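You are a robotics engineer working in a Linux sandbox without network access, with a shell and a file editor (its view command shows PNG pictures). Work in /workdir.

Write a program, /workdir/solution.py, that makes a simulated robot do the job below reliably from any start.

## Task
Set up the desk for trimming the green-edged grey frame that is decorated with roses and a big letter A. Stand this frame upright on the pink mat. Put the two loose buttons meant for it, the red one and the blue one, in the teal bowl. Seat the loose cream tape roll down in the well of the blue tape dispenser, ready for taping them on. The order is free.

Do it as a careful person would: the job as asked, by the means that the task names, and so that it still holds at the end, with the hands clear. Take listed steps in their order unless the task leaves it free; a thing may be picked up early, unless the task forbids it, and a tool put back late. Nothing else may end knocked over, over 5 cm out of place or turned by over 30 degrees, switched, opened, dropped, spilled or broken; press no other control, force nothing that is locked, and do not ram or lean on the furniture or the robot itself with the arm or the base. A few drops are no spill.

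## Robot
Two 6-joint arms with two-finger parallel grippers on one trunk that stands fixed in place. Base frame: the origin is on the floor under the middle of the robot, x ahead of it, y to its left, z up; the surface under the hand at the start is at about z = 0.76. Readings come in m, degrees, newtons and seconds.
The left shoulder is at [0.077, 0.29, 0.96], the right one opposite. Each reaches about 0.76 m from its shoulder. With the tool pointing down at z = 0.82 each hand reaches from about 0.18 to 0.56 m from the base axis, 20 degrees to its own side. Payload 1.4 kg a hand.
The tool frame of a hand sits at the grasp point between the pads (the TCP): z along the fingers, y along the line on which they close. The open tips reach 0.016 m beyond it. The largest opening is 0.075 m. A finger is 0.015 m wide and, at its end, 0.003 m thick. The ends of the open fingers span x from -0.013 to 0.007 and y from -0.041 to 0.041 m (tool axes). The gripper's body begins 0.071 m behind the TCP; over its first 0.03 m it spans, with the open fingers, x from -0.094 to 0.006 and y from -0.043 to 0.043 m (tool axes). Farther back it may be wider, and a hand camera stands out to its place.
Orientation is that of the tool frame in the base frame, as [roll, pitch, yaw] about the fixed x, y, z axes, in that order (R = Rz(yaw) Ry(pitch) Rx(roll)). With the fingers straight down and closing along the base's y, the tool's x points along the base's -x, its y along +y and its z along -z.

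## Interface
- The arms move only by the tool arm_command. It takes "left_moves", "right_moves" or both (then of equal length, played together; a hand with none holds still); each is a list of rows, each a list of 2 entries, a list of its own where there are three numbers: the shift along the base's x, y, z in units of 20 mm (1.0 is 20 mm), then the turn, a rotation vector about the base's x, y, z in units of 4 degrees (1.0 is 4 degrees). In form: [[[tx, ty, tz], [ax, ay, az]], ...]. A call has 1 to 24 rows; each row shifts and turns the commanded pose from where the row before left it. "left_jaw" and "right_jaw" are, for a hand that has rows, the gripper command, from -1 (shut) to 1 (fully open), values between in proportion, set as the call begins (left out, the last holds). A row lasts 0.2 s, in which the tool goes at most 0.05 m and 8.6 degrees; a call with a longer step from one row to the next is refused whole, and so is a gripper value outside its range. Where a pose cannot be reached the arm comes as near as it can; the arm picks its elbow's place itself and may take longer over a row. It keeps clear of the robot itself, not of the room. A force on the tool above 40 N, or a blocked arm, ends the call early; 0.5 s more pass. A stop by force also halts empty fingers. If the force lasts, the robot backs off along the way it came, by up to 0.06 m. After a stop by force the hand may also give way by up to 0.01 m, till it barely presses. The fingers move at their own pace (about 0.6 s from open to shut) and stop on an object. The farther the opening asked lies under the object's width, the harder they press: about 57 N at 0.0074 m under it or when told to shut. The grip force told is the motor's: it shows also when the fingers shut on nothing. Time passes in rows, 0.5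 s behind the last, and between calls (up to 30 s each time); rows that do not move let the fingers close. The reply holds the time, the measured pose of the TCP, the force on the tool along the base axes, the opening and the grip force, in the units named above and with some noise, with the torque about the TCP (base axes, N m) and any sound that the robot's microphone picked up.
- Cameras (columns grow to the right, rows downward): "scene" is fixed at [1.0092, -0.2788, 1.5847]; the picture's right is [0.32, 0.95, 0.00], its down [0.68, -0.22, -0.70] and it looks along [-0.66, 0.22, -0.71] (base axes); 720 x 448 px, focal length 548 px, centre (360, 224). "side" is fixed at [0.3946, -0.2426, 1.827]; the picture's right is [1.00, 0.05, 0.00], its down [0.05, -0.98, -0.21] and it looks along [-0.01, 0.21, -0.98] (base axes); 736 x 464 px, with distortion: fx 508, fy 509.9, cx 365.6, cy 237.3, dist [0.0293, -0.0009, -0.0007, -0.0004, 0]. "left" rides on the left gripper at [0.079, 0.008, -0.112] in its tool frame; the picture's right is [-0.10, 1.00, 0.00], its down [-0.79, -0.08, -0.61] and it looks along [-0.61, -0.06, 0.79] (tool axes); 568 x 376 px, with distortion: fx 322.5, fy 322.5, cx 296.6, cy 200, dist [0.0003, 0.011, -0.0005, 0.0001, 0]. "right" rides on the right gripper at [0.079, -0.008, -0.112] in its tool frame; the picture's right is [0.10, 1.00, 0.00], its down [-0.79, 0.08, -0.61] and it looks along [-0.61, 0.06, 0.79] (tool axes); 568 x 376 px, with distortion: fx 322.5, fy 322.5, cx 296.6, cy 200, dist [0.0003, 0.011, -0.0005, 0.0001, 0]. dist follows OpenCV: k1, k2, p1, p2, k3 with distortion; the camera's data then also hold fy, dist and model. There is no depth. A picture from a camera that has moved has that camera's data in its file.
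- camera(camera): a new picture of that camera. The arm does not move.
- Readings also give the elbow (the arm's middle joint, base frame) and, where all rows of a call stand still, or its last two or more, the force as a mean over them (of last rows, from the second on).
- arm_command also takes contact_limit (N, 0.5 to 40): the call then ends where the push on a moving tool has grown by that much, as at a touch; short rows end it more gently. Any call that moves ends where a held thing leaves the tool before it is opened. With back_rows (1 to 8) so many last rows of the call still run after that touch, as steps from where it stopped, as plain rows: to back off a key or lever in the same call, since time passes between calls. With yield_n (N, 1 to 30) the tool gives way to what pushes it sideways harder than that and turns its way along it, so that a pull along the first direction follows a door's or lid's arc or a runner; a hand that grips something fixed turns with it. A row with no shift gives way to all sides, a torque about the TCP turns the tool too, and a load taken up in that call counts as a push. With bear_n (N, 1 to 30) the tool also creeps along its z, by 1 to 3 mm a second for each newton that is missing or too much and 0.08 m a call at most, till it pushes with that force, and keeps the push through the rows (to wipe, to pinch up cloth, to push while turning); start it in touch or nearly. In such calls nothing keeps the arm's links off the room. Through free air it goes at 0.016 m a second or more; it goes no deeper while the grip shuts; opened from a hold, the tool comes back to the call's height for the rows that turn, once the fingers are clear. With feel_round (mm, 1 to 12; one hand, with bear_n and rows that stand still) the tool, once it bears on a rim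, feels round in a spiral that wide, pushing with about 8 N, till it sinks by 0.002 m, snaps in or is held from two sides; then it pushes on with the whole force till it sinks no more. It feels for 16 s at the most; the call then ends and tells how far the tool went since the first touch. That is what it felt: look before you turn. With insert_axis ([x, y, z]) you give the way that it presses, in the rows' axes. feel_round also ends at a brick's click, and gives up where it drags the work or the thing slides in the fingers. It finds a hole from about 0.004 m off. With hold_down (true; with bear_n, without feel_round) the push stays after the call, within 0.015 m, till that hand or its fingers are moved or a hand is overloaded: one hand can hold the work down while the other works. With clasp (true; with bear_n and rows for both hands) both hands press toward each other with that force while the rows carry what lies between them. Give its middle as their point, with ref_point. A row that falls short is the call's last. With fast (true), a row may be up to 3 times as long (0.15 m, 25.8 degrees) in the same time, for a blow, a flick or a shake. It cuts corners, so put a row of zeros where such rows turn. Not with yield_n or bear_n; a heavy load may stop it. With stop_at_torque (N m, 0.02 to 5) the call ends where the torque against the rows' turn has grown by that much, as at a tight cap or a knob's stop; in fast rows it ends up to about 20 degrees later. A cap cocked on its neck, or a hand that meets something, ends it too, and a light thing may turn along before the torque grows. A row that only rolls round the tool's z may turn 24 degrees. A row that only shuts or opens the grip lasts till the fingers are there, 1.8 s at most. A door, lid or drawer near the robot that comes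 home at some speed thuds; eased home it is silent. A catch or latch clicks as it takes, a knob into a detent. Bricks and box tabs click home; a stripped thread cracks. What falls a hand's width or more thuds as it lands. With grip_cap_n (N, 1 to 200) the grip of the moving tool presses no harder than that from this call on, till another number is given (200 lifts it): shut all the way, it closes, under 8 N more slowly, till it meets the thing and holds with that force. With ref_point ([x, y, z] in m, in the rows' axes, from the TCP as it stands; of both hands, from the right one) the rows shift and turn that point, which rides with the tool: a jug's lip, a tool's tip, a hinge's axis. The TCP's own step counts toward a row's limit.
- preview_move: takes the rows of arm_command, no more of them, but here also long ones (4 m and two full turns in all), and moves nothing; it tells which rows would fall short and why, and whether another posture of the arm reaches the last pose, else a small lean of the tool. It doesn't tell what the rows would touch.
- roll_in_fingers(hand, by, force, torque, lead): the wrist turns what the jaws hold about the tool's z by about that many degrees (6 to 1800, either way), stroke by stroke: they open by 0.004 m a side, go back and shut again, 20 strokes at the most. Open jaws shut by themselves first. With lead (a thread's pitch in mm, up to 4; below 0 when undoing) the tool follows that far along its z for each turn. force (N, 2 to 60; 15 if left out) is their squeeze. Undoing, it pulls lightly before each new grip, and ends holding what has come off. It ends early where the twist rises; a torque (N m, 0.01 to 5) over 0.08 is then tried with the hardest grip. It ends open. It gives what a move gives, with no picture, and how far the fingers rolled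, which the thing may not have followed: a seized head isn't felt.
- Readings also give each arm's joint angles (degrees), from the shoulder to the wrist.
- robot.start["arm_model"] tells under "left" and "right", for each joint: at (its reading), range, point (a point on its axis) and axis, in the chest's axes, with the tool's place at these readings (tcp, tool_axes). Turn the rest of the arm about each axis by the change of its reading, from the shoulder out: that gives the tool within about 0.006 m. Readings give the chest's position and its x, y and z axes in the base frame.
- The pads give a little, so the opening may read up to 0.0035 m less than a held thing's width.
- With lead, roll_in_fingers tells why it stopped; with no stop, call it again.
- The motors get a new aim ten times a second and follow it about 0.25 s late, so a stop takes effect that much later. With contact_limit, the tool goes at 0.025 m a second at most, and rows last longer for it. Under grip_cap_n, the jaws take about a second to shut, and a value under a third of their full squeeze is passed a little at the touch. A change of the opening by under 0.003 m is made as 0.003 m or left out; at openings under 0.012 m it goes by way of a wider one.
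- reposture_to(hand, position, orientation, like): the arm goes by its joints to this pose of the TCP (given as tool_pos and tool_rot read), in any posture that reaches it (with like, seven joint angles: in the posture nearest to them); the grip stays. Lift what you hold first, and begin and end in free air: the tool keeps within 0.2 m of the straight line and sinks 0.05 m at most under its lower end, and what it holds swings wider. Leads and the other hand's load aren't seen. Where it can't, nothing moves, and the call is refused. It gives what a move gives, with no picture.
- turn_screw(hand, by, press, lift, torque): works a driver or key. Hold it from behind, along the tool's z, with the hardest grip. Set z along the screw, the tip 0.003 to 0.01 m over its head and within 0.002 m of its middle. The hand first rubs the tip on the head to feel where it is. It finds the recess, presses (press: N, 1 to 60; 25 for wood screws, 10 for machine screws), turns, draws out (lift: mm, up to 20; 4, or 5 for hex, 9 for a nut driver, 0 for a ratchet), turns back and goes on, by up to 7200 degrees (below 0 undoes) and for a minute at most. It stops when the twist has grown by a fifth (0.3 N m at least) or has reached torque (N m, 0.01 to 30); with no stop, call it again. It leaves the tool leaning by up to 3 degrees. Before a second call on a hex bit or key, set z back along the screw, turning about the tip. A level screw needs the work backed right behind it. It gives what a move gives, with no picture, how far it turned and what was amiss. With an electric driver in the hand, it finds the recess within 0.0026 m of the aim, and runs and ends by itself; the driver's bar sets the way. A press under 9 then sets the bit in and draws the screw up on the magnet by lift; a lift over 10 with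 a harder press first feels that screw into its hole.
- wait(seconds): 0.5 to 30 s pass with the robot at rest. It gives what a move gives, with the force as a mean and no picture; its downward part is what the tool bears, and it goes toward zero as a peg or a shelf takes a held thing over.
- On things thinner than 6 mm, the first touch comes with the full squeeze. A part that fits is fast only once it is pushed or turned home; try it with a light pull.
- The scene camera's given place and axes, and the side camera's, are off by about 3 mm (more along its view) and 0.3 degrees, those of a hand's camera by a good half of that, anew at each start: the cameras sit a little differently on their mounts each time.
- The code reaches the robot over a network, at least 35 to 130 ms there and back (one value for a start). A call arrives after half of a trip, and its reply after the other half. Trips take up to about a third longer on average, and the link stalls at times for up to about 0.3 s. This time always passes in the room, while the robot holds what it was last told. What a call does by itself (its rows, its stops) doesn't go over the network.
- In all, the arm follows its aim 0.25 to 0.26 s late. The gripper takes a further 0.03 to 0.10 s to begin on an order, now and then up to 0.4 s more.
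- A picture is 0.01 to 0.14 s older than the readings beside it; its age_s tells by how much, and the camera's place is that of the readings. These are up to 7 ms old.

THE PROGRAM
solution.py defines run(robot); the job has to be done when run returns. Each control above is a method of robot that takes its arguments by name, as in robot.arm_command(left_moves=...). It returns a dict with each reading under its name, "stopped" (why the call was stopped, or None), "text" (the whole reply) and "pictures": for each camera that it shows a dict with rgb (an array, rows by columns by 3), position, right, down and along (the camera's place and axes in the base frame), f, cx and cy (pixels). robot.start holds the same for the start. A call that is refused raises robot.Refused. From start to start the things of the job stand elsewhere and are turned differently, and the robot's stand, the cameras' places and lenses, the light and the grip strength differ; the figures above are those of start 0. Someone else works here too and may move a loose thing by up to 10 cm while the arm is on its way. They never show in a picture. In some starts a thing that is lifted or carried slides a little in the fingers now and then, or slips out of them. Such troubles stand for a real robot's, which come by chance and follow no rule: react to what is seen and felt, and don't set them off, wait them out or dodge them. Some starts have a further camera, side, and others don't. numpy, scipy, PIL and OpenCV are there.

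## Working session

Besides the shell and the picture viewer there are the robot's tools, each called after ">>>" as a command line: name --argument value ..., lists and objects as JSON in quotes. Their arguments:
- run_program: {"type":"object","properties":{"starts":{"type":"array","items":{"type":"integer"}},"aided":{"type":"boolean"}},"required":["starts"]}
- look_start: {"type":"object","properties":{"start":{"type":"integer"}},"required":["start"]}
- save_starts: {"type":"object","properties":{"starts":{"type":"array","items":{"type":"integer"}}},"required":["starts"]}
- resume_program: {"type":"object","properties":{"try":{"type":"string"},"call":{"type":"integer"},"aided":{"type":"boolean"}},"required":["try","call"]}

Start 0 reads:
time: 0.0
left_tool_pos: [0.311, 0.1192, 0.9983]
left_tool_rot: [-179.7, 0.0, 179.7]
left_contact_force: [0.1, 0.5, -0.3]
left_torque: [0.0, 0.01, -0.01]
left_finger_gap: 0.075
left_grasp_force: 0.0
left_joint angles: [31.4, 16.3, 0.0, 81.7, 81.8, 89.8, 31.2]
left_elbow: [0.1401, 0.251, 1.213]
right_tool_pos: [0.2439, -0.1196, 1.034]
right_tool_rot: [179.4, 0.0, -179.8]
right_contact_force: [0.0, 0.7, -0.3]
right_torque: [-0.01, 0.0, 0.02]
right_finger_gap: 0.075
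right_grasp_force: 0.0
right_joint angles: [38.1, 4.8, 0.0, 87.3, 87.6, 89.5, 37.9]
right_elbow: [0.0929, -0.274, 1.2229]
chest position: [-0.0001, -0.0001, 0.96]
chest axes: [[1.0, -0.0002, 0.0], [0.0002, 1.0, 0.0], [0.0, 0.0, 1.0]]
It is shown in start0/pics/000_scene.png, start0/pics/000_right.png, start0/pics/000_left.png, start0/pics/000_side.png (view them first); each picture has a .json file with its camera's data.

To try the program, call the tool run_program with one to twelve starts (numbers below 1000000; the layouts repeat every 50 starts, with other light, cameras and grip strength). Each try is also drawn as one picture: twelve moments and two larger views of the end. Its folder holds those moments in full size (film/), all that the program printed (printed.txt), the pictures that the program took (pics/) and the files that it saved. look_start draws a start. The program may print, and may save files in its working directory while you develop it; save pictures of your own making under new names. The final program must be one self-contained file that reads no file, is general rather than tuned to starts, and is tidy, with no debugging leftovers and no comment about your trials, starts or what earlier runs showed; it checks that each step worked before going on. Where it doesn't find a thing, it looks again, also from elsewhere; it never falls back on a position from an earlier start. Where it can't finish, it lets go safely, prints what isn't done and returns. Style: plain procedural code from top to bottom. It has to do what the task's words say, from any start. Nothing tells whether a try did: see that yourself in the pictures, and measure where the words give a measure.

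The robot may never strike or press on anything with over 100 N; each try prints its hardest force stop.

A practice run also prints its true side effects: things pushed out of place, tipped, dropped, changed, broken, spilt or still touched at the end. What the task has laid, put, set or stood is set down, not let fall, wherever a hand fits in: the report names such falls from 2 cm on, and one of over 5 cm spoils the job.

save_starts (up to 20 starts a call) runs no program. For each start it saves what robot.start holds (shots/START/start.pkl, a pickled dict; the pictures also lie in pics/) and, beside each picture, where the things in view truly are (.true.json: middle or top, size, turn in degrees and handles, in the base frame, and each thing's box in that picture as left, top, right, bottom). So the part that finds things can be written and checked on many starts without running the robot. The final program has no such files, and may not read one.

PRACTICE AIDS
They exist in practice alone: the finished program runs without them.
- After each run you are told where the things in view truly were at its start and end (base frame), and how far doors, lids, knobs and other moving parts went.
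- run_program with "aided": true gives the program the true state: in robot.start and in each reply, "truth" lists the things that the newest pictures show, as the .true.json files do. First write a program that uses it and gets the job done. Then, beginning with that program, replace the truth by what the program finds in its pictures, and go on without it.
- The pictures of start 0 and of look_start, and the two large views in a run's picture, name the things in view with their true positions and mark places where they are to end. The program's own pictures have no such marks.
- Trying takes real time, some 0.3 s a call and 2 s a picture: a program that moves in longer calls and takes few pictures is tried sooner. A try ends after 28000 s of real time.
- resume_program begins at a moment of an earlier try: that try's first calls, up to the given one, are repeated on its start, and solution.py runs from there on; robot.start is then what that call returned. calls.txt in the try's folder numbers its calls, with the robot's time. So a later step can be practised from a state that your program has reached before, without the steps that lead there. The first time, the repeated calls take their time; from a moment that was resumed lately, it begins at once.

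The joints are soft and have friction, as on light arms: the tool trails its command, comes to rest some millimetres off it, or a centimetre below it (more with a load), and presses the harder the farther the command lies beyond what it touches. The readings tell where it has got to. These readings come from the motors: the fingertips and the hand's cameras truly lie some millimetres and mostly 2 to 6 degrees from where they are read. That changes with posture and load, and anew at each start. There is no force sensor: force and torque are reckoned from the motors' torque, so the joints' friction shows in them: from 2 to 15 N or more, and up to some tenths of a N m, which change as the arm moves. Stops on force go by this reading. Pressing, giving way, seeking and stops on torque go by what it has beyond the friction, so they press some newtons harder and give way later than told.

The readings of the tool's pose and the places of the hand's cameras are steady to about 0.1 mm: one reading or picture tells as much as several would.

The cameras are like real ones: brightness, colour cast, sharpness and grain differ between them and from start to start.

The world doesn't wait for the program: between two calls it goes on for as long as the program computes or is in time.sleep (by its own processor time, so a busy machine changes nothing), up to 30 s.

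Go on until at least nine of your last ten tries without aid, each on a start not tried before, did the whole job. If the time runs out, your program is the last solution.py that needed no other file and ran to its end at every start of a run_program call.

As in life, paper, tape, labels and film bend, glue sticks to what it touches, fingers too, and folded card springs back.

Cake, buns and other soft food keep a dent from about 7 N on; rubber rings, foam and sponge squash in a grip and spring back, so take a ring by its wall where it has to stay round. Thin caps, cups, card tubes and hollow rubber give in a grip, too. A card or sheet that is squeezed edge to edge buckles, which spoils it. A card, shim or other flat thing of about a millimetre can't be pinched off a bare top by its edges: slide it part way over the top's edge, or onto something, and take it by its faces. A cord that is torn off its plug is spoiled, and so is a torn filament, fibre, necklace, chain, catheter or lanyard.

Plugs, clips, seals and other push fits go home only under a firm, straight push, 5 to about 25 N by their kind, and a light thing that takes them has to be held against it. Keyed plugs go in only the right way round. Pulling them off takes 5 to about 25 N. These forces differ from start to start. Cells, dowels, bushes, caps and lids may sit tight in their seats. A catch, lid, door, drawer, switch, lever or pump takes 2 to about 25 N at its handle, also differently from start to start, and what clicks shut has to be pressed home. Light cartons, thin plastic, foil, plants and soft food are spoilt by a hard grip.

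```bash
cd /workdir; ls -laR . | head -60; nproc; free -g; python3 -c "import cv2, numpy, scipy; print(cv2.__version__, numpy.__version__, scipy.__version__)"; pip list 2>/dev/null
```

```text
.:
total 16
drwxr-xr-x  4 agent agent 4096 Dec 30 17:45 .
drwxr-xr-x 22 root  root  4096 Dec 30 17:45 ..
drwxr-xr-x  2 agent agent 4096 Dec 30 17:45 pics
drwxr-xr-x  3 agent agent 4096 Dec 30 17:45 start0

./pics:
total 8
drwxr-xr-x 2 agent agent 4096 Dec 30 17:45 .
drwxr-xr-x 4 agent agent 4096 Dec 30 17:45 ..

./start0:
total 12
drwxr-xr-x 3 agent agent 4096 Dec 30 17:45 .
drwxr-xr-x 4 agent agent 4096 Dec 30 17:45 ..
drwxr-xr-x 2 agent agent 4096 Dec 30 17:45 pics

./start0/pics:
total 1624
drwxr-xr-x 2 agent agent   4096 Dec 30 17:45 .
drwxr-xr-x 3 agent agent   4096 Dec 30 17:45 ..
-rw-r--r-- 1 agent agent    276 Jan  1  1970 000_left.json
-rw-r--r-- 1 agent agent 345614 Jan  1  1970 000_left.png
-rw-r--r-- 1 agent agent    274 Jan  1  1970 000_right.json
-rw-r--r-- 1 agent agent 299236 Jan  1  1970 000_right.png
-rw-r--r-- 1 agent agent    198 Jan  1  1970 000_scene.json
-rw-r--r-- 1 agent agent 479141 Jan  1  1970 000_scene.png
-rw-r--r-- 1 agent agent    274 Jan  1  1970 000_side.json
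-rw-r--r-- 1 agent agent 505749 Jan  1  1970 000_side.png
2
               total        used        free      shared  buff/cache   available
Mem:               3           0           3           0           0           3
Swap:              0           0           0
4.12.0 2.3.5 1.16.1
```

View /workdir/start0/pics/000_scene.png

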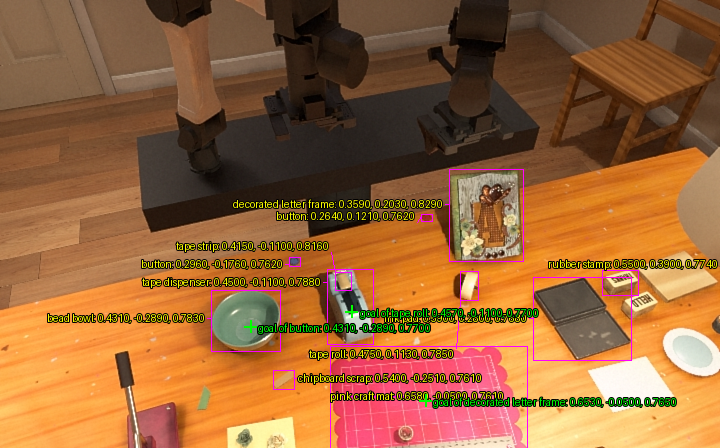

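View /workdir/start0/pics/000_side.png

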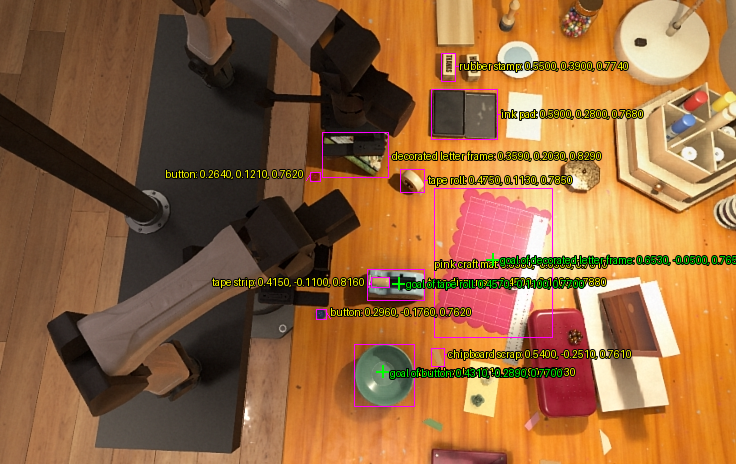

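View /workdir/start0/pics/000_left.png

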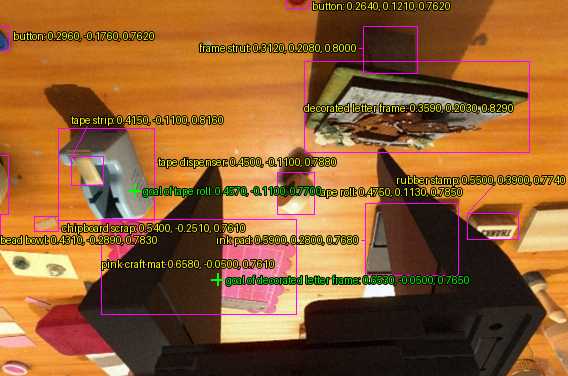

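View /workdir/start0/pics/000_right.png

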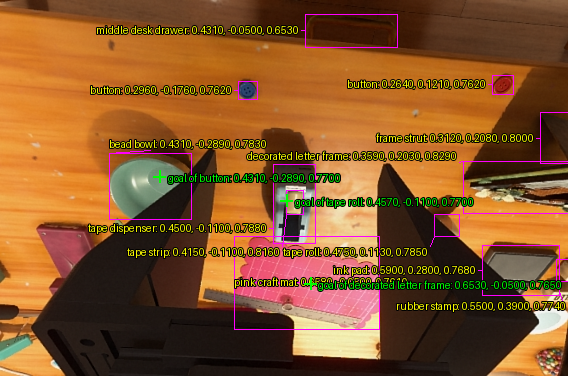

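>>> save_starts --starts '[0,1,2,3,4,5,6,7,8,9,10,11,12,13,14,15,16,17,18,19]'

```text
shots/0: start.pkl, pics/000_scene.true.json, pics/000_right.true.json, pics/000_left.true.json, pics/000_side.true.json
shots/1: start.pkl, pics/000_scene.true.json, pics/000_right.true.json, pics/000_left.true.json, pics/000_side.true.json
shots/2: start.pkl, pics/000_scene.true.json, pics/000_right.true.json, pics/000_left.true.json, pics/000_side.true.json
shots/3: start.pkl, pics/000_scene.true.json, pics/000_right.true.json, pics/000_left.true.json, pics/000_side.true.json
shots/4: start.pkl, pics/000_scene.true.json, pics/000_right.true.json, pics/000_left.true.json, pics/000_side.true.json
shots/5: start.pkl, pics/000_scene.true.json, pics/000_right.true.json, pics/000_left.true.json, pics/000_side.true.json
shots/6: start.pkl, pics/000_scene.true.json, pics/000_right.true.json, pics/000_left.true.json, pics/000_side.true.json
shots/7: start.pkl, pics/000_scene.true.json, pics/000_right.true.json, pics/000_left.true.json, pics/000_side.true.json
shots/8: start.pkl, pics/000_scene.true.json, pics/000_right.true.json, pics/000_left.true.json, pics/000_side.true.json
shots/9: start.pkl, pics/000_scene.true.json, pics/000_right.true.json, pics/000_left.true.json, pics/000_side.true.json
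shots/10: start.pkl, pics/000_scene.true.json, pics/000_right.true.json, pics/000_left.true.json, pics/000_side.true.json
shots/11: start.pkl, pics/000_scene.true.json, pics/000_right.true.json, pics/000_left.true.json, pics/000_side.true.json
shots/12: start.pkl, pics/000_scene.true.json, pics/000_right.true.json, pics/000_left.true.json, pics/000_side.true.json
shots/13: start.pkl, pics/000_scene.true.json, pics/000_right.true.json, pics/000_left.true.json, pics/000_side.true.json
shots/14: start.pkl, pics/000_scene.true.json, pics/000_right.true.json, pics/000_left.true.json, pics/000_side.true.json
shots/15: start.pkl, pics/000_scene.true.json, pics/000_right.true.json, pics/000_left.true.json, pics/000_side.true.json
shots/16: start.pkl, pics/000_scene.true.json, pics/000_right.true.json, pics/000_left.true.json, pics/000_side.true.json
shots/17: start.pkl, pics/000_scene.true.json, pics/000_right.true.json, pics/000_left.true.json, pics/000_side.true.json
shots/18: start.pkl, pics/000_scene.true.json, pics/000_right.true.json, pics/000_left.true.json, pics/000_side.true.json
shots/19: start.pkl, pics/000_scene.true.json, pics/000_right.true.json, pics/000_left.true.json, pics/000_side.true.json
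```

```bash
cd /workdir; for f in start0/pics/*.json; do echo $f; cat $f; echo; done; ls -R | head -80
```

```text
start0/pics/000_left.json
{"position": [0.232, 0.1284, 1.1104], "right": [0.1034, 0.9947, -0.0056], "down": [0.7868, -0.0783, 0.6122], "along": [0.6084, -0.0677, -0.7907], "f": 322.5, "cx": 296.6, "cy": 200.0, "fy": 322.5, "dist": [0.0003, 0.011, -0.0005, 0.0001, 0], "model": "radial", "age_s": 0.041}
start0/pics/000_right.json
{"position": [0.1644, -0.1293, 1.1472], "right": [-0.0992, 0.995, 0.0102], "down": [0.7879, 0.0722, 0.6115], "along": [0.6078, 0.0686, -0.7911], "f": 322.5, "cx": 296.6, "cy": 200.0, "fy": 322.5, "dist": [0.0003, 0.011, -0.0005, 0.0001, 0], "model": "radial", "age_s": 0.02}
start0/pics/000_scene.json
{"position": [1.0092, -0.2788, 1.5847], "right": [0.3151, 0.9491, 0.0], "down": [0.6774, -0.2249, -0.7004], "along": [-0.6647, 0.2207, -0.7138], "f": 548.2, "cx": 360.0, "cy": 224.0, "age_s": 0.077}
start0/pics/000_side.json
{"position": [0.3946, -0.2426, 1.827], "right": [0.9989, 0.0478, 0.0], "down": [0.0468, -0.9768, -0.2089], "along": [-0.01, 0.2087, -0.9779], "f": 508.0, "cx": 365.6, "cy": 237.3, "fy": 509.9, "dist": [0.0293, -0.0009, -0.0007, -0.0004, 0], "model": "radial", "age_s": 0.05}
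.:
pics
shots
start0

./pics:

./shots:
0
1
10
11
12
13
14
15
16
17
18
19
2
3
4
5
6
7
8
9

./shots/0:
pics
start.pkl

./shots/0/pics:
000_left.json
000_left.png
000_left.true.json
000_right.json
000_right.png
000_right.true.json
000_scene.json
000_scene.png
000_scene.true.json
000_side.json
000_side.png
000_side.true.json

./shots/1:
pics
start.pkl

./shots/1/pics:
000_left.json
000_left.png
000_left.true.json
000_right.json
000_right.png
000_right.true.json
000_scene.json
000_scene.png
000_scene.true.json
000_side.json
000_side.png
000_side.true.json

./shots/10:
pics
start.pkl

./shots/10/pics:
000_left.json
000_left.png
000_left.true.json
000_right.json
000_right.png
000_right.true.json
000_scene.json
000_scene.png
000_scene.true.json
000_side.json
```

>>> save_starts --starts '[20,21,22,23,24,25,26,27,28,29,30,31,32,33,34,35,36,37,38,39]'

```text
shots/20: start.pkl, pics/000_scene.true.json, pics/000_right.true.json, pics/000_left.true.json, pics/000_side.true.json
shots/21: start.pkl, pics/000_scene.true.json, pics/000_right.true.json, pics/000_left.true.json, pics/000_side.true.json
shots/22: start.pkl, pics/000_scene.true.json, pics/000_right.true.json, pics/000_left.true.json, pics/000_side.true.json
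shots/23: start.pkl, pics/000_scene.true.json, pics/000_right.true.json, pics/000_left.true.json, pics/000_side.true.json
shots/24: start.pkl, pics/000_scene.true.json, pics/000_right.true.json, pics/000_left.true.json, pics/000_side.true.json
shots/25: start.pkl, pics/000_scene.true.json, pics/000_right.true.json, pics/000_left.true.json, pics/000_side.true.json
shots/26: start.pkl, pics/000_scene.true.json, pics/000_right.true.json, pics/000_left.true.json, pics/000_side.true.json
shots/27: start.pkl, pics/000_scene.true.json, pics/000_right.true.json, pics/000_left.true.json, pics/000_side.true.json
shots/28: start.pkl, pics/000_scene.true.json, pics/000_right.true.json, pics/000_left.true.json, pics/000_side.true.json
shots/29: start.pkl, pics/000_scene.true.json, pics/000_right.true.json, pics/000_left.true.json, pics/000_side.true.json
shots/30: start.pkl, pics/000_scene.true.json, pics/000_right.true.json, pics/000_left.true.json, pics/000_side.true.json
shots/31: start.pkl, pics/000_scene.true.json, pics/000_right.true.json, pics/000_left.true.json, pics/000_side.true.json
shots/32: start.pkl, pics/000_scene.true.json, pics/000_right.true.json, pics/000_left.true.json, pics/000_side.true.json
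shots/33: start.pkl, pics/000_scene.true.json, pics/000_right.true.json, pics/000_left.true.json, pics/000_side.true.json
shots/34: start.pkl, pics/000_scene.true.json, pics/000_right.true.json, pics/000_left.true.json, pics/000_side.true.json
shots/35: start.pkl, pics/000_scene.true.json, pics/000_right.true.json, pics/000_left.true.json, pics/000_side.true.json
shots/36: start.pkl, pics/000_scene.true.json, pics/000_right.true.json, pics/000_left.true.json, pics/000_side.true.json
shots/37: start.pkl, pics/000_scene.true.json, pics/000_right.true.json, pics/000_left.true.json, pics/000_side.true.json
shots/38: start.pkl, pics/000_scene.true.json, pics/000_right.true.json, pics/000_left.true.json, pics/000_side.true.json
shots/39: start.pkl, pics/000_scene.true.json, pics/000_right.true.json, pics/000_left.true.json, pics/000_side.true.json
```

```bash
cd /workdir; cat shots/0/pics/000_scene.true.json; echo; python3 -c "
import pickle, pprint
d=pickle.load(open('shots/0/start.pkl','rb'))
for k,v in d.items():
    if k=='pictures':
        for c,p in v.items():
            print(c,{a:(b if a!='rgb' else b.shape) for a,b in p.items()})
    else: print(k, v)
"; python3 --version; which gcc g++ clang; python3 -c "import matplotlib" ; python3 -c "import sklearn"; python3 -c "import torch"; python3 -c "import mujoco"
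```

```text
{"time_s": 0.0, "things": [{"name": "decorated letter frame", "centre": [0.359, 0.203, 0.829], "size": [0.138, 0.124, 0.134], "yaw": 79.0, "tilt": 2, "foot_top_z": [0.76, 0.898], "box": [449, 169, 523, 261]}, {"name": "pink craft mat", "centre": [0.658, -0.05, 0.761], "size": [0.292, 0.198, 0.002], "yaw": -103.0, "tilt": 0, "foot_top_z": [0.76, 0.762], "box": [330, 346, 527, 448]}, {"name": "button", "centre": [0.264, 0.121, 0.762], "size": [0.022, 0.021, 0.004], "yaw": -127.0, "tilt": 0, "foot_top_z": [0.76, 0.764], "box": [421, 214, 432, 221]}, {"name": "bead bowl", "centre": [0.431, -0.289, 0.783], "size": [0.116, 0.113, 0.046], "yaw": -86.0, "tilt": 0, "foot_top_z": [0.76, 0.806], "box": [211, 290, 280, 351]}, {"name": "button", "centre": [0.296, -0.176, 0.762], "size": [0.022, 0.021, 0.004], "yaw": 26.0, "tilt": 0, "foot_top_z": [0.76, 0.764], "box": [289, 257, 300, 266]}, {"name": "tape roll", "centre": [0.475, 0.113, 0.785], "size": [0.033, 0.051, 0.051], "yaw": 49.0, "tilt": 0, "foot_top_z": [0.76, 0.811], "box": [460, 271, 478, 300]}, {"name": "tape dispenser well", "top": [0.457, -0.11, 0.77], "size": [0.036, 0.058], "yaw": -90.0}, {"name": "frame strut", "centre": [0.312, 0.208, 0.8], "handles": [[0.302, 0.21, 0.772]], "moves": "turns", "axis": [0.18, 0.98, 0.0], "pivot": [0.331, 0.204, 0.85], "now": 59.5, "shut_open": [0.0, 60.0]}, {"name": "tape strip", "centre": [0.415, -0.11, 0.816], "size": [0.019, 0.037, 0.0], "yaw": -90.0, "tilt": 0, "foot_top_z": [0.816, 0.816], "box": [335, 272, 351, 290]}, {"name": "tape dispenser", "centre": [0.45, -0.11, 0.788], "size": [0.055, 0.116, 0.056], "yaw": -90.0, "tilt": 0, "foot_top_z": [0.76, 0.816], "box": [327, 269, 373, 344]}, {"name": "ink pad", "centre": [0.59, 0.28, 0.768], "size": [0.11, 0.144, 0.016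], "yaw": -90.0, "tilt": 0, "foot_top_z": [0.76, 0.776], "box": [533, 277, 631, 360]}, {"name": "middle desk drawer", "centre": [0.431, -0.05, 0.653], "handles": [[0.226, -0.05, 0.672]], "moves": "slides", "axis": [-1.0, 0.0, 0.0], "now": 0.0, "shut_open": [0.0, 0.32]}, {"name": "chipboard scrap", "centre": [0.54, -0.251, 0.761], "size": [0.042, 0.015, 0.002], "yaw": -65.0, "tilt": 0, "foot_top_z": [0.76, 0.762], "box": [273, 370, 294, 389]}, {"name": "rubber stamp", "centre": [0.55, 0.39, 0.774], "size": [0.054, 0.028, 0.029], "yaw": -90.0, "tilt": 0, "foot_top_z": [0.76, 0.789], "box": [602, 270, 638, 295]}]}
stopped None
text time: 0.0
left_tool_pos: [0.311, 0.1192, 0.9983]
left_tool_rot: [-179.7, 0.0, 179.7]
left_contact_force: [0.1, 0.5, -0.3]
left_torque: [0.0, 0.01, -0.01]
left_finger_gap: 0.075
left_grasp_force: 0.0
left_joint angles: [31.4, 16.3, 0.0, 81.7, 81.8, 89.8, 31.2]
left_elbow: [0.1401, 0.251, 1.213]
right_tool_pos: [0.2439, -0.1196, 1.034]
right_tool_rot: [179.4, 0.0, -179.8]
right_contact_force: [0.0, 0.7, -0.3]
right_torque: [-0.01, 0.0, 0.02]
right_finger_gap: 0.075
right_grasp_force: 0.0
right_joint angles: [38.1, 4.8, 0.0, 87.3, 87.6, 89.5, 37.9]
right_elbow: [0.0929, -0.274, 1.2229]
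chest position: [-0.0001, -0.0001, 0.96]
chest axes: [[1.0, -0.0002, 0.0], [0.0002, 1.0, 0.0], [0.0, 0.0, 1.0]]
time 0.0
left_tool_pos [0.311, 0.1192, 0.9983]
left_tool_rot [-179.7, 0.0, 179.7]
left_contact_force [0.1, 0.5, -0.3]
left_torque [0.0, 0.01, -0.01]
left_finger_gap 0.075
left_grasp_force 0.0
left_joint angles [31.4, 16.3, 0.0, 81.7, 81.8, 89.8, 31.2]
left_elbow [0.1401, 0.251, 1.213]
right_tool_pos [0.2439, -0.1196, 1.034]
right_tool_rot [179.4, 0.0, -179.8]
right_contact_force [0.0, 0.7, -0.3]
right_torque [-0.01, 0.0, 0.02]
right_finger_gap 0.075
right_grasp_force 0.0
right_joint angles [38.1, 4.8, 0.0, 87.3, 87.6, 89.5, 37.9]
right_elbow [0.0929, -0.274, 1.2229]
chest position [-0.0001, -0.0001, 0.96]
chest axes [[1.0, -0.0002, 0.0], [0.0002, 1.0, 0.0], [0.0, 0.0, 1.0]]
scene {'position': array([ 1.0092, -0.2788,  1.5847]), 'right': array([0.3151, 0.9491, 0.    ]), 'down': array([ 0.6774, -0.2249, -0.7004]), 'along': array([-0.6647,  0.2207, -0.7138]), 'f': 548.2, 'cx': 360.0, 'cy': 224.0, 'age_s': 0.077, 'rgb': (448, 720, 3)}
right {'position': array([ 0.1644, -0.1293,  1.1472]), 'right': array([-0.0992,  0.995 ,  0.0102]), 'down': array([0.7879, 0.0722, 0.6115]), 'along': array([ 0.6078,  0.0686, -0.7911]), 'f': 322.5, 'cx': 296.6, 'cy': 200.0, 'fy': 322.5, 'dist': array([ 0.0003,  0.011 , -0.0005,  0.0001,  0.    ]), 'model': 'radial', 'age_s': 0.02, 'rgb': (376, 568, 3)}
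left {'position': array([0.232 , 0.1284, 1.1104]), 'right': array([ 0.1034,  0.9947, -0.0056]), 'down': array([ 0.7868, -0.0783,  0.6122]), 'along': array([ 0.6084, -0.0677, -0.7907]), 'f': 322.5, 'cx': 296.6, 'cy': 200.0, 'fy': 322.5, 'dist': array([ 0.0003,  0.011 , -0.0005,  0.0001,  0.    ]), 'model': 'radial', 'age_s': 0.041, 'rgb': (376, 568, 3)}
side {'position': array([ 0.3946, -0.2426,  1.827 ]), 'right': array([0.9989, 0.0478, 0.    ]), 'down': array([ 0.0468, -0.9768, -0.2089]), 'along': array([-0.01  ,  0.2087, -0.9779]), 'f': 508.0, 'cx': 365.6, 'cy': 237.3, 'fy': 509.9, 'dist': array([ 0.0293, -0.0009, -0.0007, -0.0004,  0.    ]), 'model': 'radial', 'age_s': 0.05, 'rgb': (464, 736, 3)}
arm_model {'left': {'at': [31.42, 16.32, 0.0, 81.73, 81.8, 89.77, 31.16], 'range': [[-148.0, 173.0], [-88.0, 118.0], [0.0, 0.0], [2.0, 175.0], [-88.0, 88.0], [2.0, 178.0], [-118.0, 118.0]], 'point': [[0.06, 0.3, -0.0409], [0.0771, 0.2896, 0.0], [0.0771, 0.2896, 0.0], [0.1404, 0.2509, 0.2534], [0.3545, 0.12, 0.2785], [0.3884, 0.0994, 0.2046], [0.3547, 0.1198, 0.1692]], 'axis': [[0.0, 0.0, -1.0], [0.5213, 0.8534, 0.0], [0.0, 0.0, 0.0], [0.5213, 0.8534, 0.0], [0.5213, 0.8534, 0.0], [0.8534, -0.5213, 0.0027], [-0.0002, 0.0048, 1.0]], 'slides': [False, False, False, False, False, False, False], 'tcp': [0.3108, 0.1194, 0.0382], 'tool_axes': [[-1.0, 0.0045, -0.0002], [0.0045, 1.0, -0.0048], [0.0002, -0.0048, -1.0]]}, 'right': {'at': [38.08, 4.8, 0.0, 87.25, 87.59, 89.47, 37.91], 'range': [[-148.0, 173.0], [-88.0, 118.0], [0.0, 0.0], [2.0, 175.0], [-88.0, 88.0], [2.0, 178.0], [-118.0, 118.0]], 'point': [[0.06, -0.3, -0.0409], [0.0757, -0.2876, 0.0], [0.0757, -0.2876, 0.0], [0.0931, -0.274, 0.2631], [0.2875, -0.1217, 0.3143], [0.319, -0.0971, 0.2405], [0.2879, -0.121, 0.205]], 'axis':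 [[0.0, 0.0, 1.0], [-0.6168, 0.7872, 0.0], [0.0, 0.0, 0.0], [-0.6168, 0.7872, 0.0], [-0.6168, 0.7872, 0.0], [-0.7871, -0.6167, -0.0063], [-0.0008, 0.0112, -0.9999]], 'slides': [False, False, False, False, False, False, False], 'tcp': [0.2438, -0.1197, 0.074], 'tool_axes': [[-1.0, -0.003, 0.0008], [-0.003, 0.9999, 0.0112], [-0.0008, 0.0112, -0.9999]]}}
Python 3.13.15which: no gcc in (/usr/local/sbin:/usr/local/bin:/usr/sbin:/usr/bin:/sbin:/bin)
which: no g++ in (/usr/local/sbin:/usr/local/bin:/usr/sbin:/usr/bin:/sbin:/bin)
which: no clang in (/usr/local/sbin:/usr/local/bin:/usr/sbin:/usr/bin:/sbin:/bin)
Traceback (most recent call last):
  File "<string>", line 1, in <module>
    import matplotlib
ModuleNotFoundError: No module named 'matplotlib'
Traceback (most recent call last):
  File "<string>", line 1, in <module>
    import sklearn
ModuleNotFoundError: No module named 'sklearn'
Traceback (most recent call last):
  File "<string>", line 1, in <module>
    import torch
ModuleNotFoundError: No module named 'torch'
```

```bash
cd /workdir; mkdir -p dev tmp; cat > dev/common.py <<'EOF'
import pickle, json, glob, os
import numpy as np, cv2
def load(s):
    return pickle.load(open(f'/workdir/shots/{s}/start.pkl','rb'))
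def truth(s):
    out=[]
    for f in sorted(glob.glob(f'/workdir/shots/{s}/pics/*.true.json')):
        for t in json.load(open(f))['things']:
            t=dict(t); t.pop('box',None)
            if t not in out: out.append(t)
    return out
def sheet(ims, cols, path, labels=None):
    h=max(i.shape[0] for i in ims); w=max(i.shape[1] for i in ims)
    rows=(len(ims)+cols-1)//cols
    S=np.zeros((rows*h,cols*w,3),np.uint8)
    for k,i in enumerate(ims):
        i=np.ascontiguousarray(i).copy()
        if i.ndim==2: i=np.dstack([i]*3)
        if labels is not None: cv2.putText(i,str(labels[k]),(4,16),cv2.FONT_HERSHEY_SIMPLEX,0.55,(255,255,0),2)
        S[(k//cols)*h:(k//cols)*h+i.shape[0],(k%cols)*w:(k%cols)*w+i.shape[1]]=i
    cv2.imwrite(path,S[:,:,::-1])
EOF
cat > dev/t1.py <<'EOF'
from common import *
for s in range(40):
    d=load(s); T=truth(s)
    print(s, list(d['pictures']), d['left_tool_pos'], d['right_tool_pos'], d['chest position'], d['pictures']['scene']['position'])
    for t in T:
        if t['name'] in ('decorated letter frame','pink craft mat','button','bead bowl','tape roll','tape dispenser'):
            print('   ',t['name'][:14].ljust(14),t['centre'],t['size'],t['yaw'],t['tilt'])
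EOF
cd dev; python3 t1.py | head -100; python3 -c "
from common import *
for k in range(2):
    ims=[load(s)['pictures']['scene']['rgb'] for s in range(k*6,k*6+6)]
    sheet(ims,2,f'/workdir/tmp/sheet{k}.png',list(range(k*6,k*6+6)))
"
```

```text
0 ['scene', 'right', 'left', 'side'] [0.311, 0.1192, 0.9983] [0.2439, -0.1196, 1.034] [-0.0001, -0.0001, 0.96] [ 1.0092 -0.2788  1.5847]
    decorated lett [0.359, 0.203, 0.829] [0.138, 0.124, 0.134] 79.0 2
    pink craft mat [0.658, -0.05, 0.761] [0.292, 0.198, 0.002] -103.0 0
    button         [0.264, 0.121, 0.762] [0.022, 0.021, 0.004] -127.0 0
    bead bowl      [0.431, -0.289, 0.783] [0.116, 0.113, 0.046] -86.0 0
    button         [0.296, -0.176, 0.762] [0.022, 0.021, 0.004] 26.0 0
    tape roll      [0.475, 0.113, 0.785] [0.033, 0.051, 0.051] 49.0 0
    tape dispenser [0.45, -0.11, 0.788] [0.055, 0.116, 0.056] -90.0 0
1 ['scene', 'right', 'left', 'side'] [0.2689, 0.4586, 0.9967] [0.2897, -0.1625, 1.0259] [-0.0001, -0.0002, 0.96] [ 1.0472 -0.1812  1.5769]
    decorated lett [0.425, 0.215, 0.829] [0.138, 0.124, 0.134] -179.0 2
    pink craft mat [0.658, 0.0, 0.761] [0.292, 0.198, 0.002] -103.0 0
    button         [0.348, 0.126, 0.762] [0.022, 0.021, 0.004] -154.0 0
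    bead bowl      [0.402, -0.335, 0.783] [0.116, 0.113, 0.046] 166.0 0
    button         [0.295, -0.116, 0.762] [0.022, 0.021, 0.004] -7.0 0
    tape roll      [0.414, 0.086, 0.785] [0.033, 0.051, 0.051] -14.0 0
    tape dispenser [0.45, -0.06, 0.788] [0.055, 0.116, 0.056] -90.0 0
2 ['scene', 'right', 'left', 'side'] [0.3161, 0.2356, 1.0251] [0.2568, -0.0908, 0.9977] [-0.0, 0.0, 0.9602] [ 0.6263 -0.6916  1.4604]
    decorated lett [0.373, 0.296, 0.829] [0.138, 0.124, 0.134] 98.0 2
    pink craft mat [0.658, 0.05, 0.761] [0.292, 0.198, 0.002] -103.0 0
    button         [0.333, 0.194, 0.762] [0.022, 0.021, 0.004] -176.0 0
    bead bowl      [0.343, -0.201, 0.783] [0.116, 0.113, 0.046] -89.0 0
    button         [0.346, 0.032, 0.762] [0.022, 0.021, 0.004] 117.0 0
    tape roll      [0.41, 0.075, 0.785] [0.033, 0.051, 0.051] 41.0 0
    tape dispenser [0.45, -0.01, 0.788] [0.055, 0.116, 0.056] -90.0 0
3 ['scene', 'right', 'left', 'side'] [0.3262, 0.2199, 0.9972] [0.2675, -0.0587, 0.9976] [-0.0001, 0.0001, 0.9601] [0.9301 0.5969 1.4623]
    decorated lett [0.412, 0.291, 0.829] [0.138, 0.124, 0.134] 154.0 2
    pink craft mat [0.708, 0.05, 0.761] [0.292, 0.198, 0.002] -103.0 0
    button         [0.542, 0.126, 0.762] [0.022, 0.021, 0.004] -169.0 0
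    bead bowl      [0.413, -0.233, 0.783] [0.116, 0.113, 0.046] 122.0 0
    button         [0.34, 0.041, 0.762] [0.022, 0.021, 0.004] -178.0 0
    tape roll      [0.444, 0.123, 0.785] [0.033, 0.051, 0.051] 152.0 0
    tape dispenser [0.5, -0.01, 0.788] [0.055, 0.116, 0.056] -90.0 0
4 ['scene', 'right', 'left', 'side'] [0.256, 0.473, 0.9965] [0.3104, -0.1188, 0.9978] [-0.0001, -0.0, 0.9601] [ 0.8205 -0.6449  1.4181]
    decorated lett [0.444, 0.298, 0.829] [0.138, 0.124, 0.134] 5.0 2
    pink craft mat [0.708, 0.0, 0.761] [0.292, 0.198, 0.002] -103.0 0
    button         [0.364, 0.187, 0.762] [0.022, 0.021, 0.004] -71.0 0
    bead bowl      [0.485, -0.264, 0.783] [0.116, 0.113, 0.046] -107.0 0
    button         [0.358, -0.088, 0.762] [0.022, 0.021, 0.004] 49.0 0
    tape roll      [0.434, 0.071, 0.785] [0.033, 0.051, 0.051] 157.0 0
    tape dispenser [0.5, -0.06, 0.788] [0.055, 0.116, 0.056] -90.0 0
5 ['scene', 'right', 'left', 'side'] [0.2805, 0.4349, 0.9942] [0.3199, -0.23, 0.9976] [0.0001, 0.0002, 0.96] [0.6896 0.6865 1.6297]
    decorated lett [0.486, 0.263, 0.829] [0.138, 0.124, 0.134] 19.0 2
    pink craft mat [0.758, -0.1, 0.761] [0.292, 0.198, 0.002] -103.0 0
    button         [0.398, -0.047, 0.762] [0.022, 0.021, 0.004] -172.0 0
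    bead bowl      [0.416, -0.298, 0.783] [0.116, 0.113, 0.046] 6.0 0
    button         [0.426, -0.121, 0.762] [0.022, 0.021, 0.004] -30.0 0
    tape roll      [0.535, 0.003, 0.785] [0.033, 0.051, 0.051] -48.0 0
    tape dispenser [0.55, -0.16, 0.788] [0.055, 0.116, 0.056] -90.0 0
6 ['scene', 'right', 'left', 'side'] [0.2385, 0.4938, 0.9964] [0.2698, -0.0483, 0.9982] [-0.0001, -0.0001, 0.9599] [1.1018 0.0301 1.6843]
    decorated lett [0.414, 0.386, 0.829] [0.138, 0.124, 0.134] 13.0 2
    pink craft mat [0.708, 0.05, 0.761] [0.292, 0.198, 0.002] -103.0 0
    button         [0.442, 0.237, 0.762] [0.022, 0.021, 0.004] 107.0 0
    bead bowl      [0.399, -0.204, 0.783] [0.116, 0.113, 0.046] 141.0 0
    button         [0.43, -0.087, 0.762] [0.022, 0.021, 0.004] 66.0 0
    tape roll      [0.49, 0.114, 0.785] [0.033, 0.051, 0.051] 159.0 0
    tape dispenser [0.5, -0.01, 0.788] [0.055, 0.116, 0.056] -90.0 0
7 ['scene', 'right', 'left', 'side'] [0.2675, 0.0587, 0.998] [0.3007, -0.1429, 0.9977] [0.0001, 0.0001, 0.9599] [ 1.     -0.2901  1.6096]
    decorated lett [0.409, 0.205, 0.829] [0.138, 0.124, 0.134] -117.0 2
    pink craft mat [0.658, 0.0, 0.761] [0.292, 0.198, 0.002] -103.0 0
    button         [0.278, 0.066, 0.762] [0.022, 0.021, 0.004] -97.0 0
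    bead bowl      [0.428, -0.348, 0.783] [0.116, 0.113, 0.046] 39.0 0
    button         [0.384, -0.22, 0.762] [0.022, 0.021, 0.004] -136.0 0
    tape roll      [0.415, 0.049, 0.785] [0.033, 0.051, 0.051] 108.0 0
    tape dispenser [0.45, -0.06, 0.788] [0.055, 0.116, 0.056] -90.0 0
8 ['scene', 'right', 'left', 'side'] [0.3063, 0.1287, 0.9982] [0.2912, -0.161, 0.9975] [-0.0002, -0.0, 0.96] [ 1.0282 -0.4569  1.4767]
    decorated lett [0.413, 0.147, 0.829] [0.138, 0.124, 0.134] -30.0 2
    pink craft mat [0.678, 0.183, 0.761] [0.292, 0.198, 0.002] -58.0 0
    button         [0.308, 0.076, 0.762] [0.022, 0.021, 0.004] 158.0 0
    bead bowl      [0.611, -0.216, 0.783] [0.116, 0.113, 0.046] -157.0 0
    button         [0.484, -0.195, 0.762] [0.022, 0.021, 0.004] 77.0 0
    tape roll      [0.407, -0.022, 0.785] [0.033, 0.051, 0.051] -67.0 0
    tape dispenser [0.573, -0.007, 0.788] [0.055, 0.116, 0.056] -45.0 0
9 ['scene', 'right', 'left', 'side'] [0.2593, 0.0833, 0.9987] [0.2276, -0.15, 1.0344] [-0.0001, -0.0, 0.9601] [0.9842 0.0811 1.6809]
    decorated lett [0.422, 0.272, 0.829] [0.138, 0.124, 0.134] 105.0 2
    pink craft mat [0.708, -0.05, 0.761] [0.292, 0.198, 0.002] -103.0 0
    button         [0.544, 0.005, 0.762] [0.022, 0.021, 0.004] -96.0 0
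    bead bowl      [0.426, -0.387, 0.783] [0.116, 0.113, 0.046] 41.0 0
    button         [0.322, -0.097, 0.762] [0.022, 0.021, 0.004] -105.0 0
    tape roll      [0.427, 0.095, 0.785] [0.033, 0.051, 0.051] -111.0 0
    tape dispenser [0.5, -0.11, 0.788] [0.055, 0.116, 0.056] -90.0 0
10 ['scene', 'right', 'left', 'side'] [0.2773, 0.4372, 0.9935] [0.29, -0.1635, 0.9983] [-0.0002, 0.0001, 0.9601] [ 0.5567 -0.6697  1.5518]
    decorated lett [0.445, 0.241, 0.829] [0.138, 0.124, 0.134] -105.0 2
    pink craft mat [0.708, 0.0, 0.761] [0.292, 0.198, 0.002] -103.0 0
    button         [0.404, -0.05, 0.762] [0.022, 0.021, 0.004] 95.0 0
    bead bowl      [0.442, -0.325, 0.783] [0.116, 0.113, 0.046] 100.0 0
    button         [0.299, -0.203, 0.762] [0.022, 0.021, 0.004] -93.0 0
    tape roll      [0.474, 0.018, 0.785] [0.033, 0.051, 0.051] -5.0 0
    tape dispenser [0.5, -0.06, 0.788] [0.055, 0.116, 0.056] -90.0 0
11 ['scene', 'right', 'left', 'side'] [0.2573, 0.0878, 0.9983] [0.3056, -0.1317, 0.9976] [0.0, -0.0, 0.9601] [ 1.017  -0.247   1.7113]
    decorated lett [0.308, 0.086, 0.829] [0.138, 0.124, 0.134] 43.0 2
    pink craft mat [0.678, 0.183, 0.761] [0.292, 0.198, 0.002] -58.0 0
    button         [0.46, -0.013, 0.762] [0.022, 0.021, 0.004] 32.0 0
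    bead bowl      [0.675, -0.24, 0.783] [0.116, 0.113, 0.046] 35.0 0
    button         [0.528, -0.092, 0.762] [0.022, 0.021, 0.004] 157.0 0
    tape roll      [0.491, 0.13, 0.785] [0.033, 0.051, 0.051] 46.0 0
    tape dispenser [0.573, -0.007, 0.788] [0.055, 0.116, 0.056] -45.0 0
12 ['scene', 'right', 'left', 'side'] [0.2843, 0.4296, 0.9952] [0.3173, -0.2367, 1.0243] [-0.0, 0.0001, 0.96] [0.7849 0.5895 1.5886]
    decorated lett [0.49, 0.124, 0.829] [0.138, 0.124, 0.134] 103.0 2
    pink craft mat [0.708, 0.0, 0.761] [0.292, 0.198, 0.002] -103.0 0
    button         [0.497, 0.006, 0.762] [0.022, 0.021, 0.004] 172.0 0Traceback (most recent call last):
  File "/workdir/dev/t1.py", line 7, in <module>
    print('   ',t['name'][:14].ljust(14),t['centre'],t['size'],t['yaw'],t['tilt'])
    ~~~~~^^^^^^^^^^^^^^^^^^^^^^^^^^^^^^^^^^^^^^^^^^^^^^^^^^^^^^^^^^^^^^^^^^^^^^^^^
BrokenPipeError: [Errno 32] Broken pipe
```

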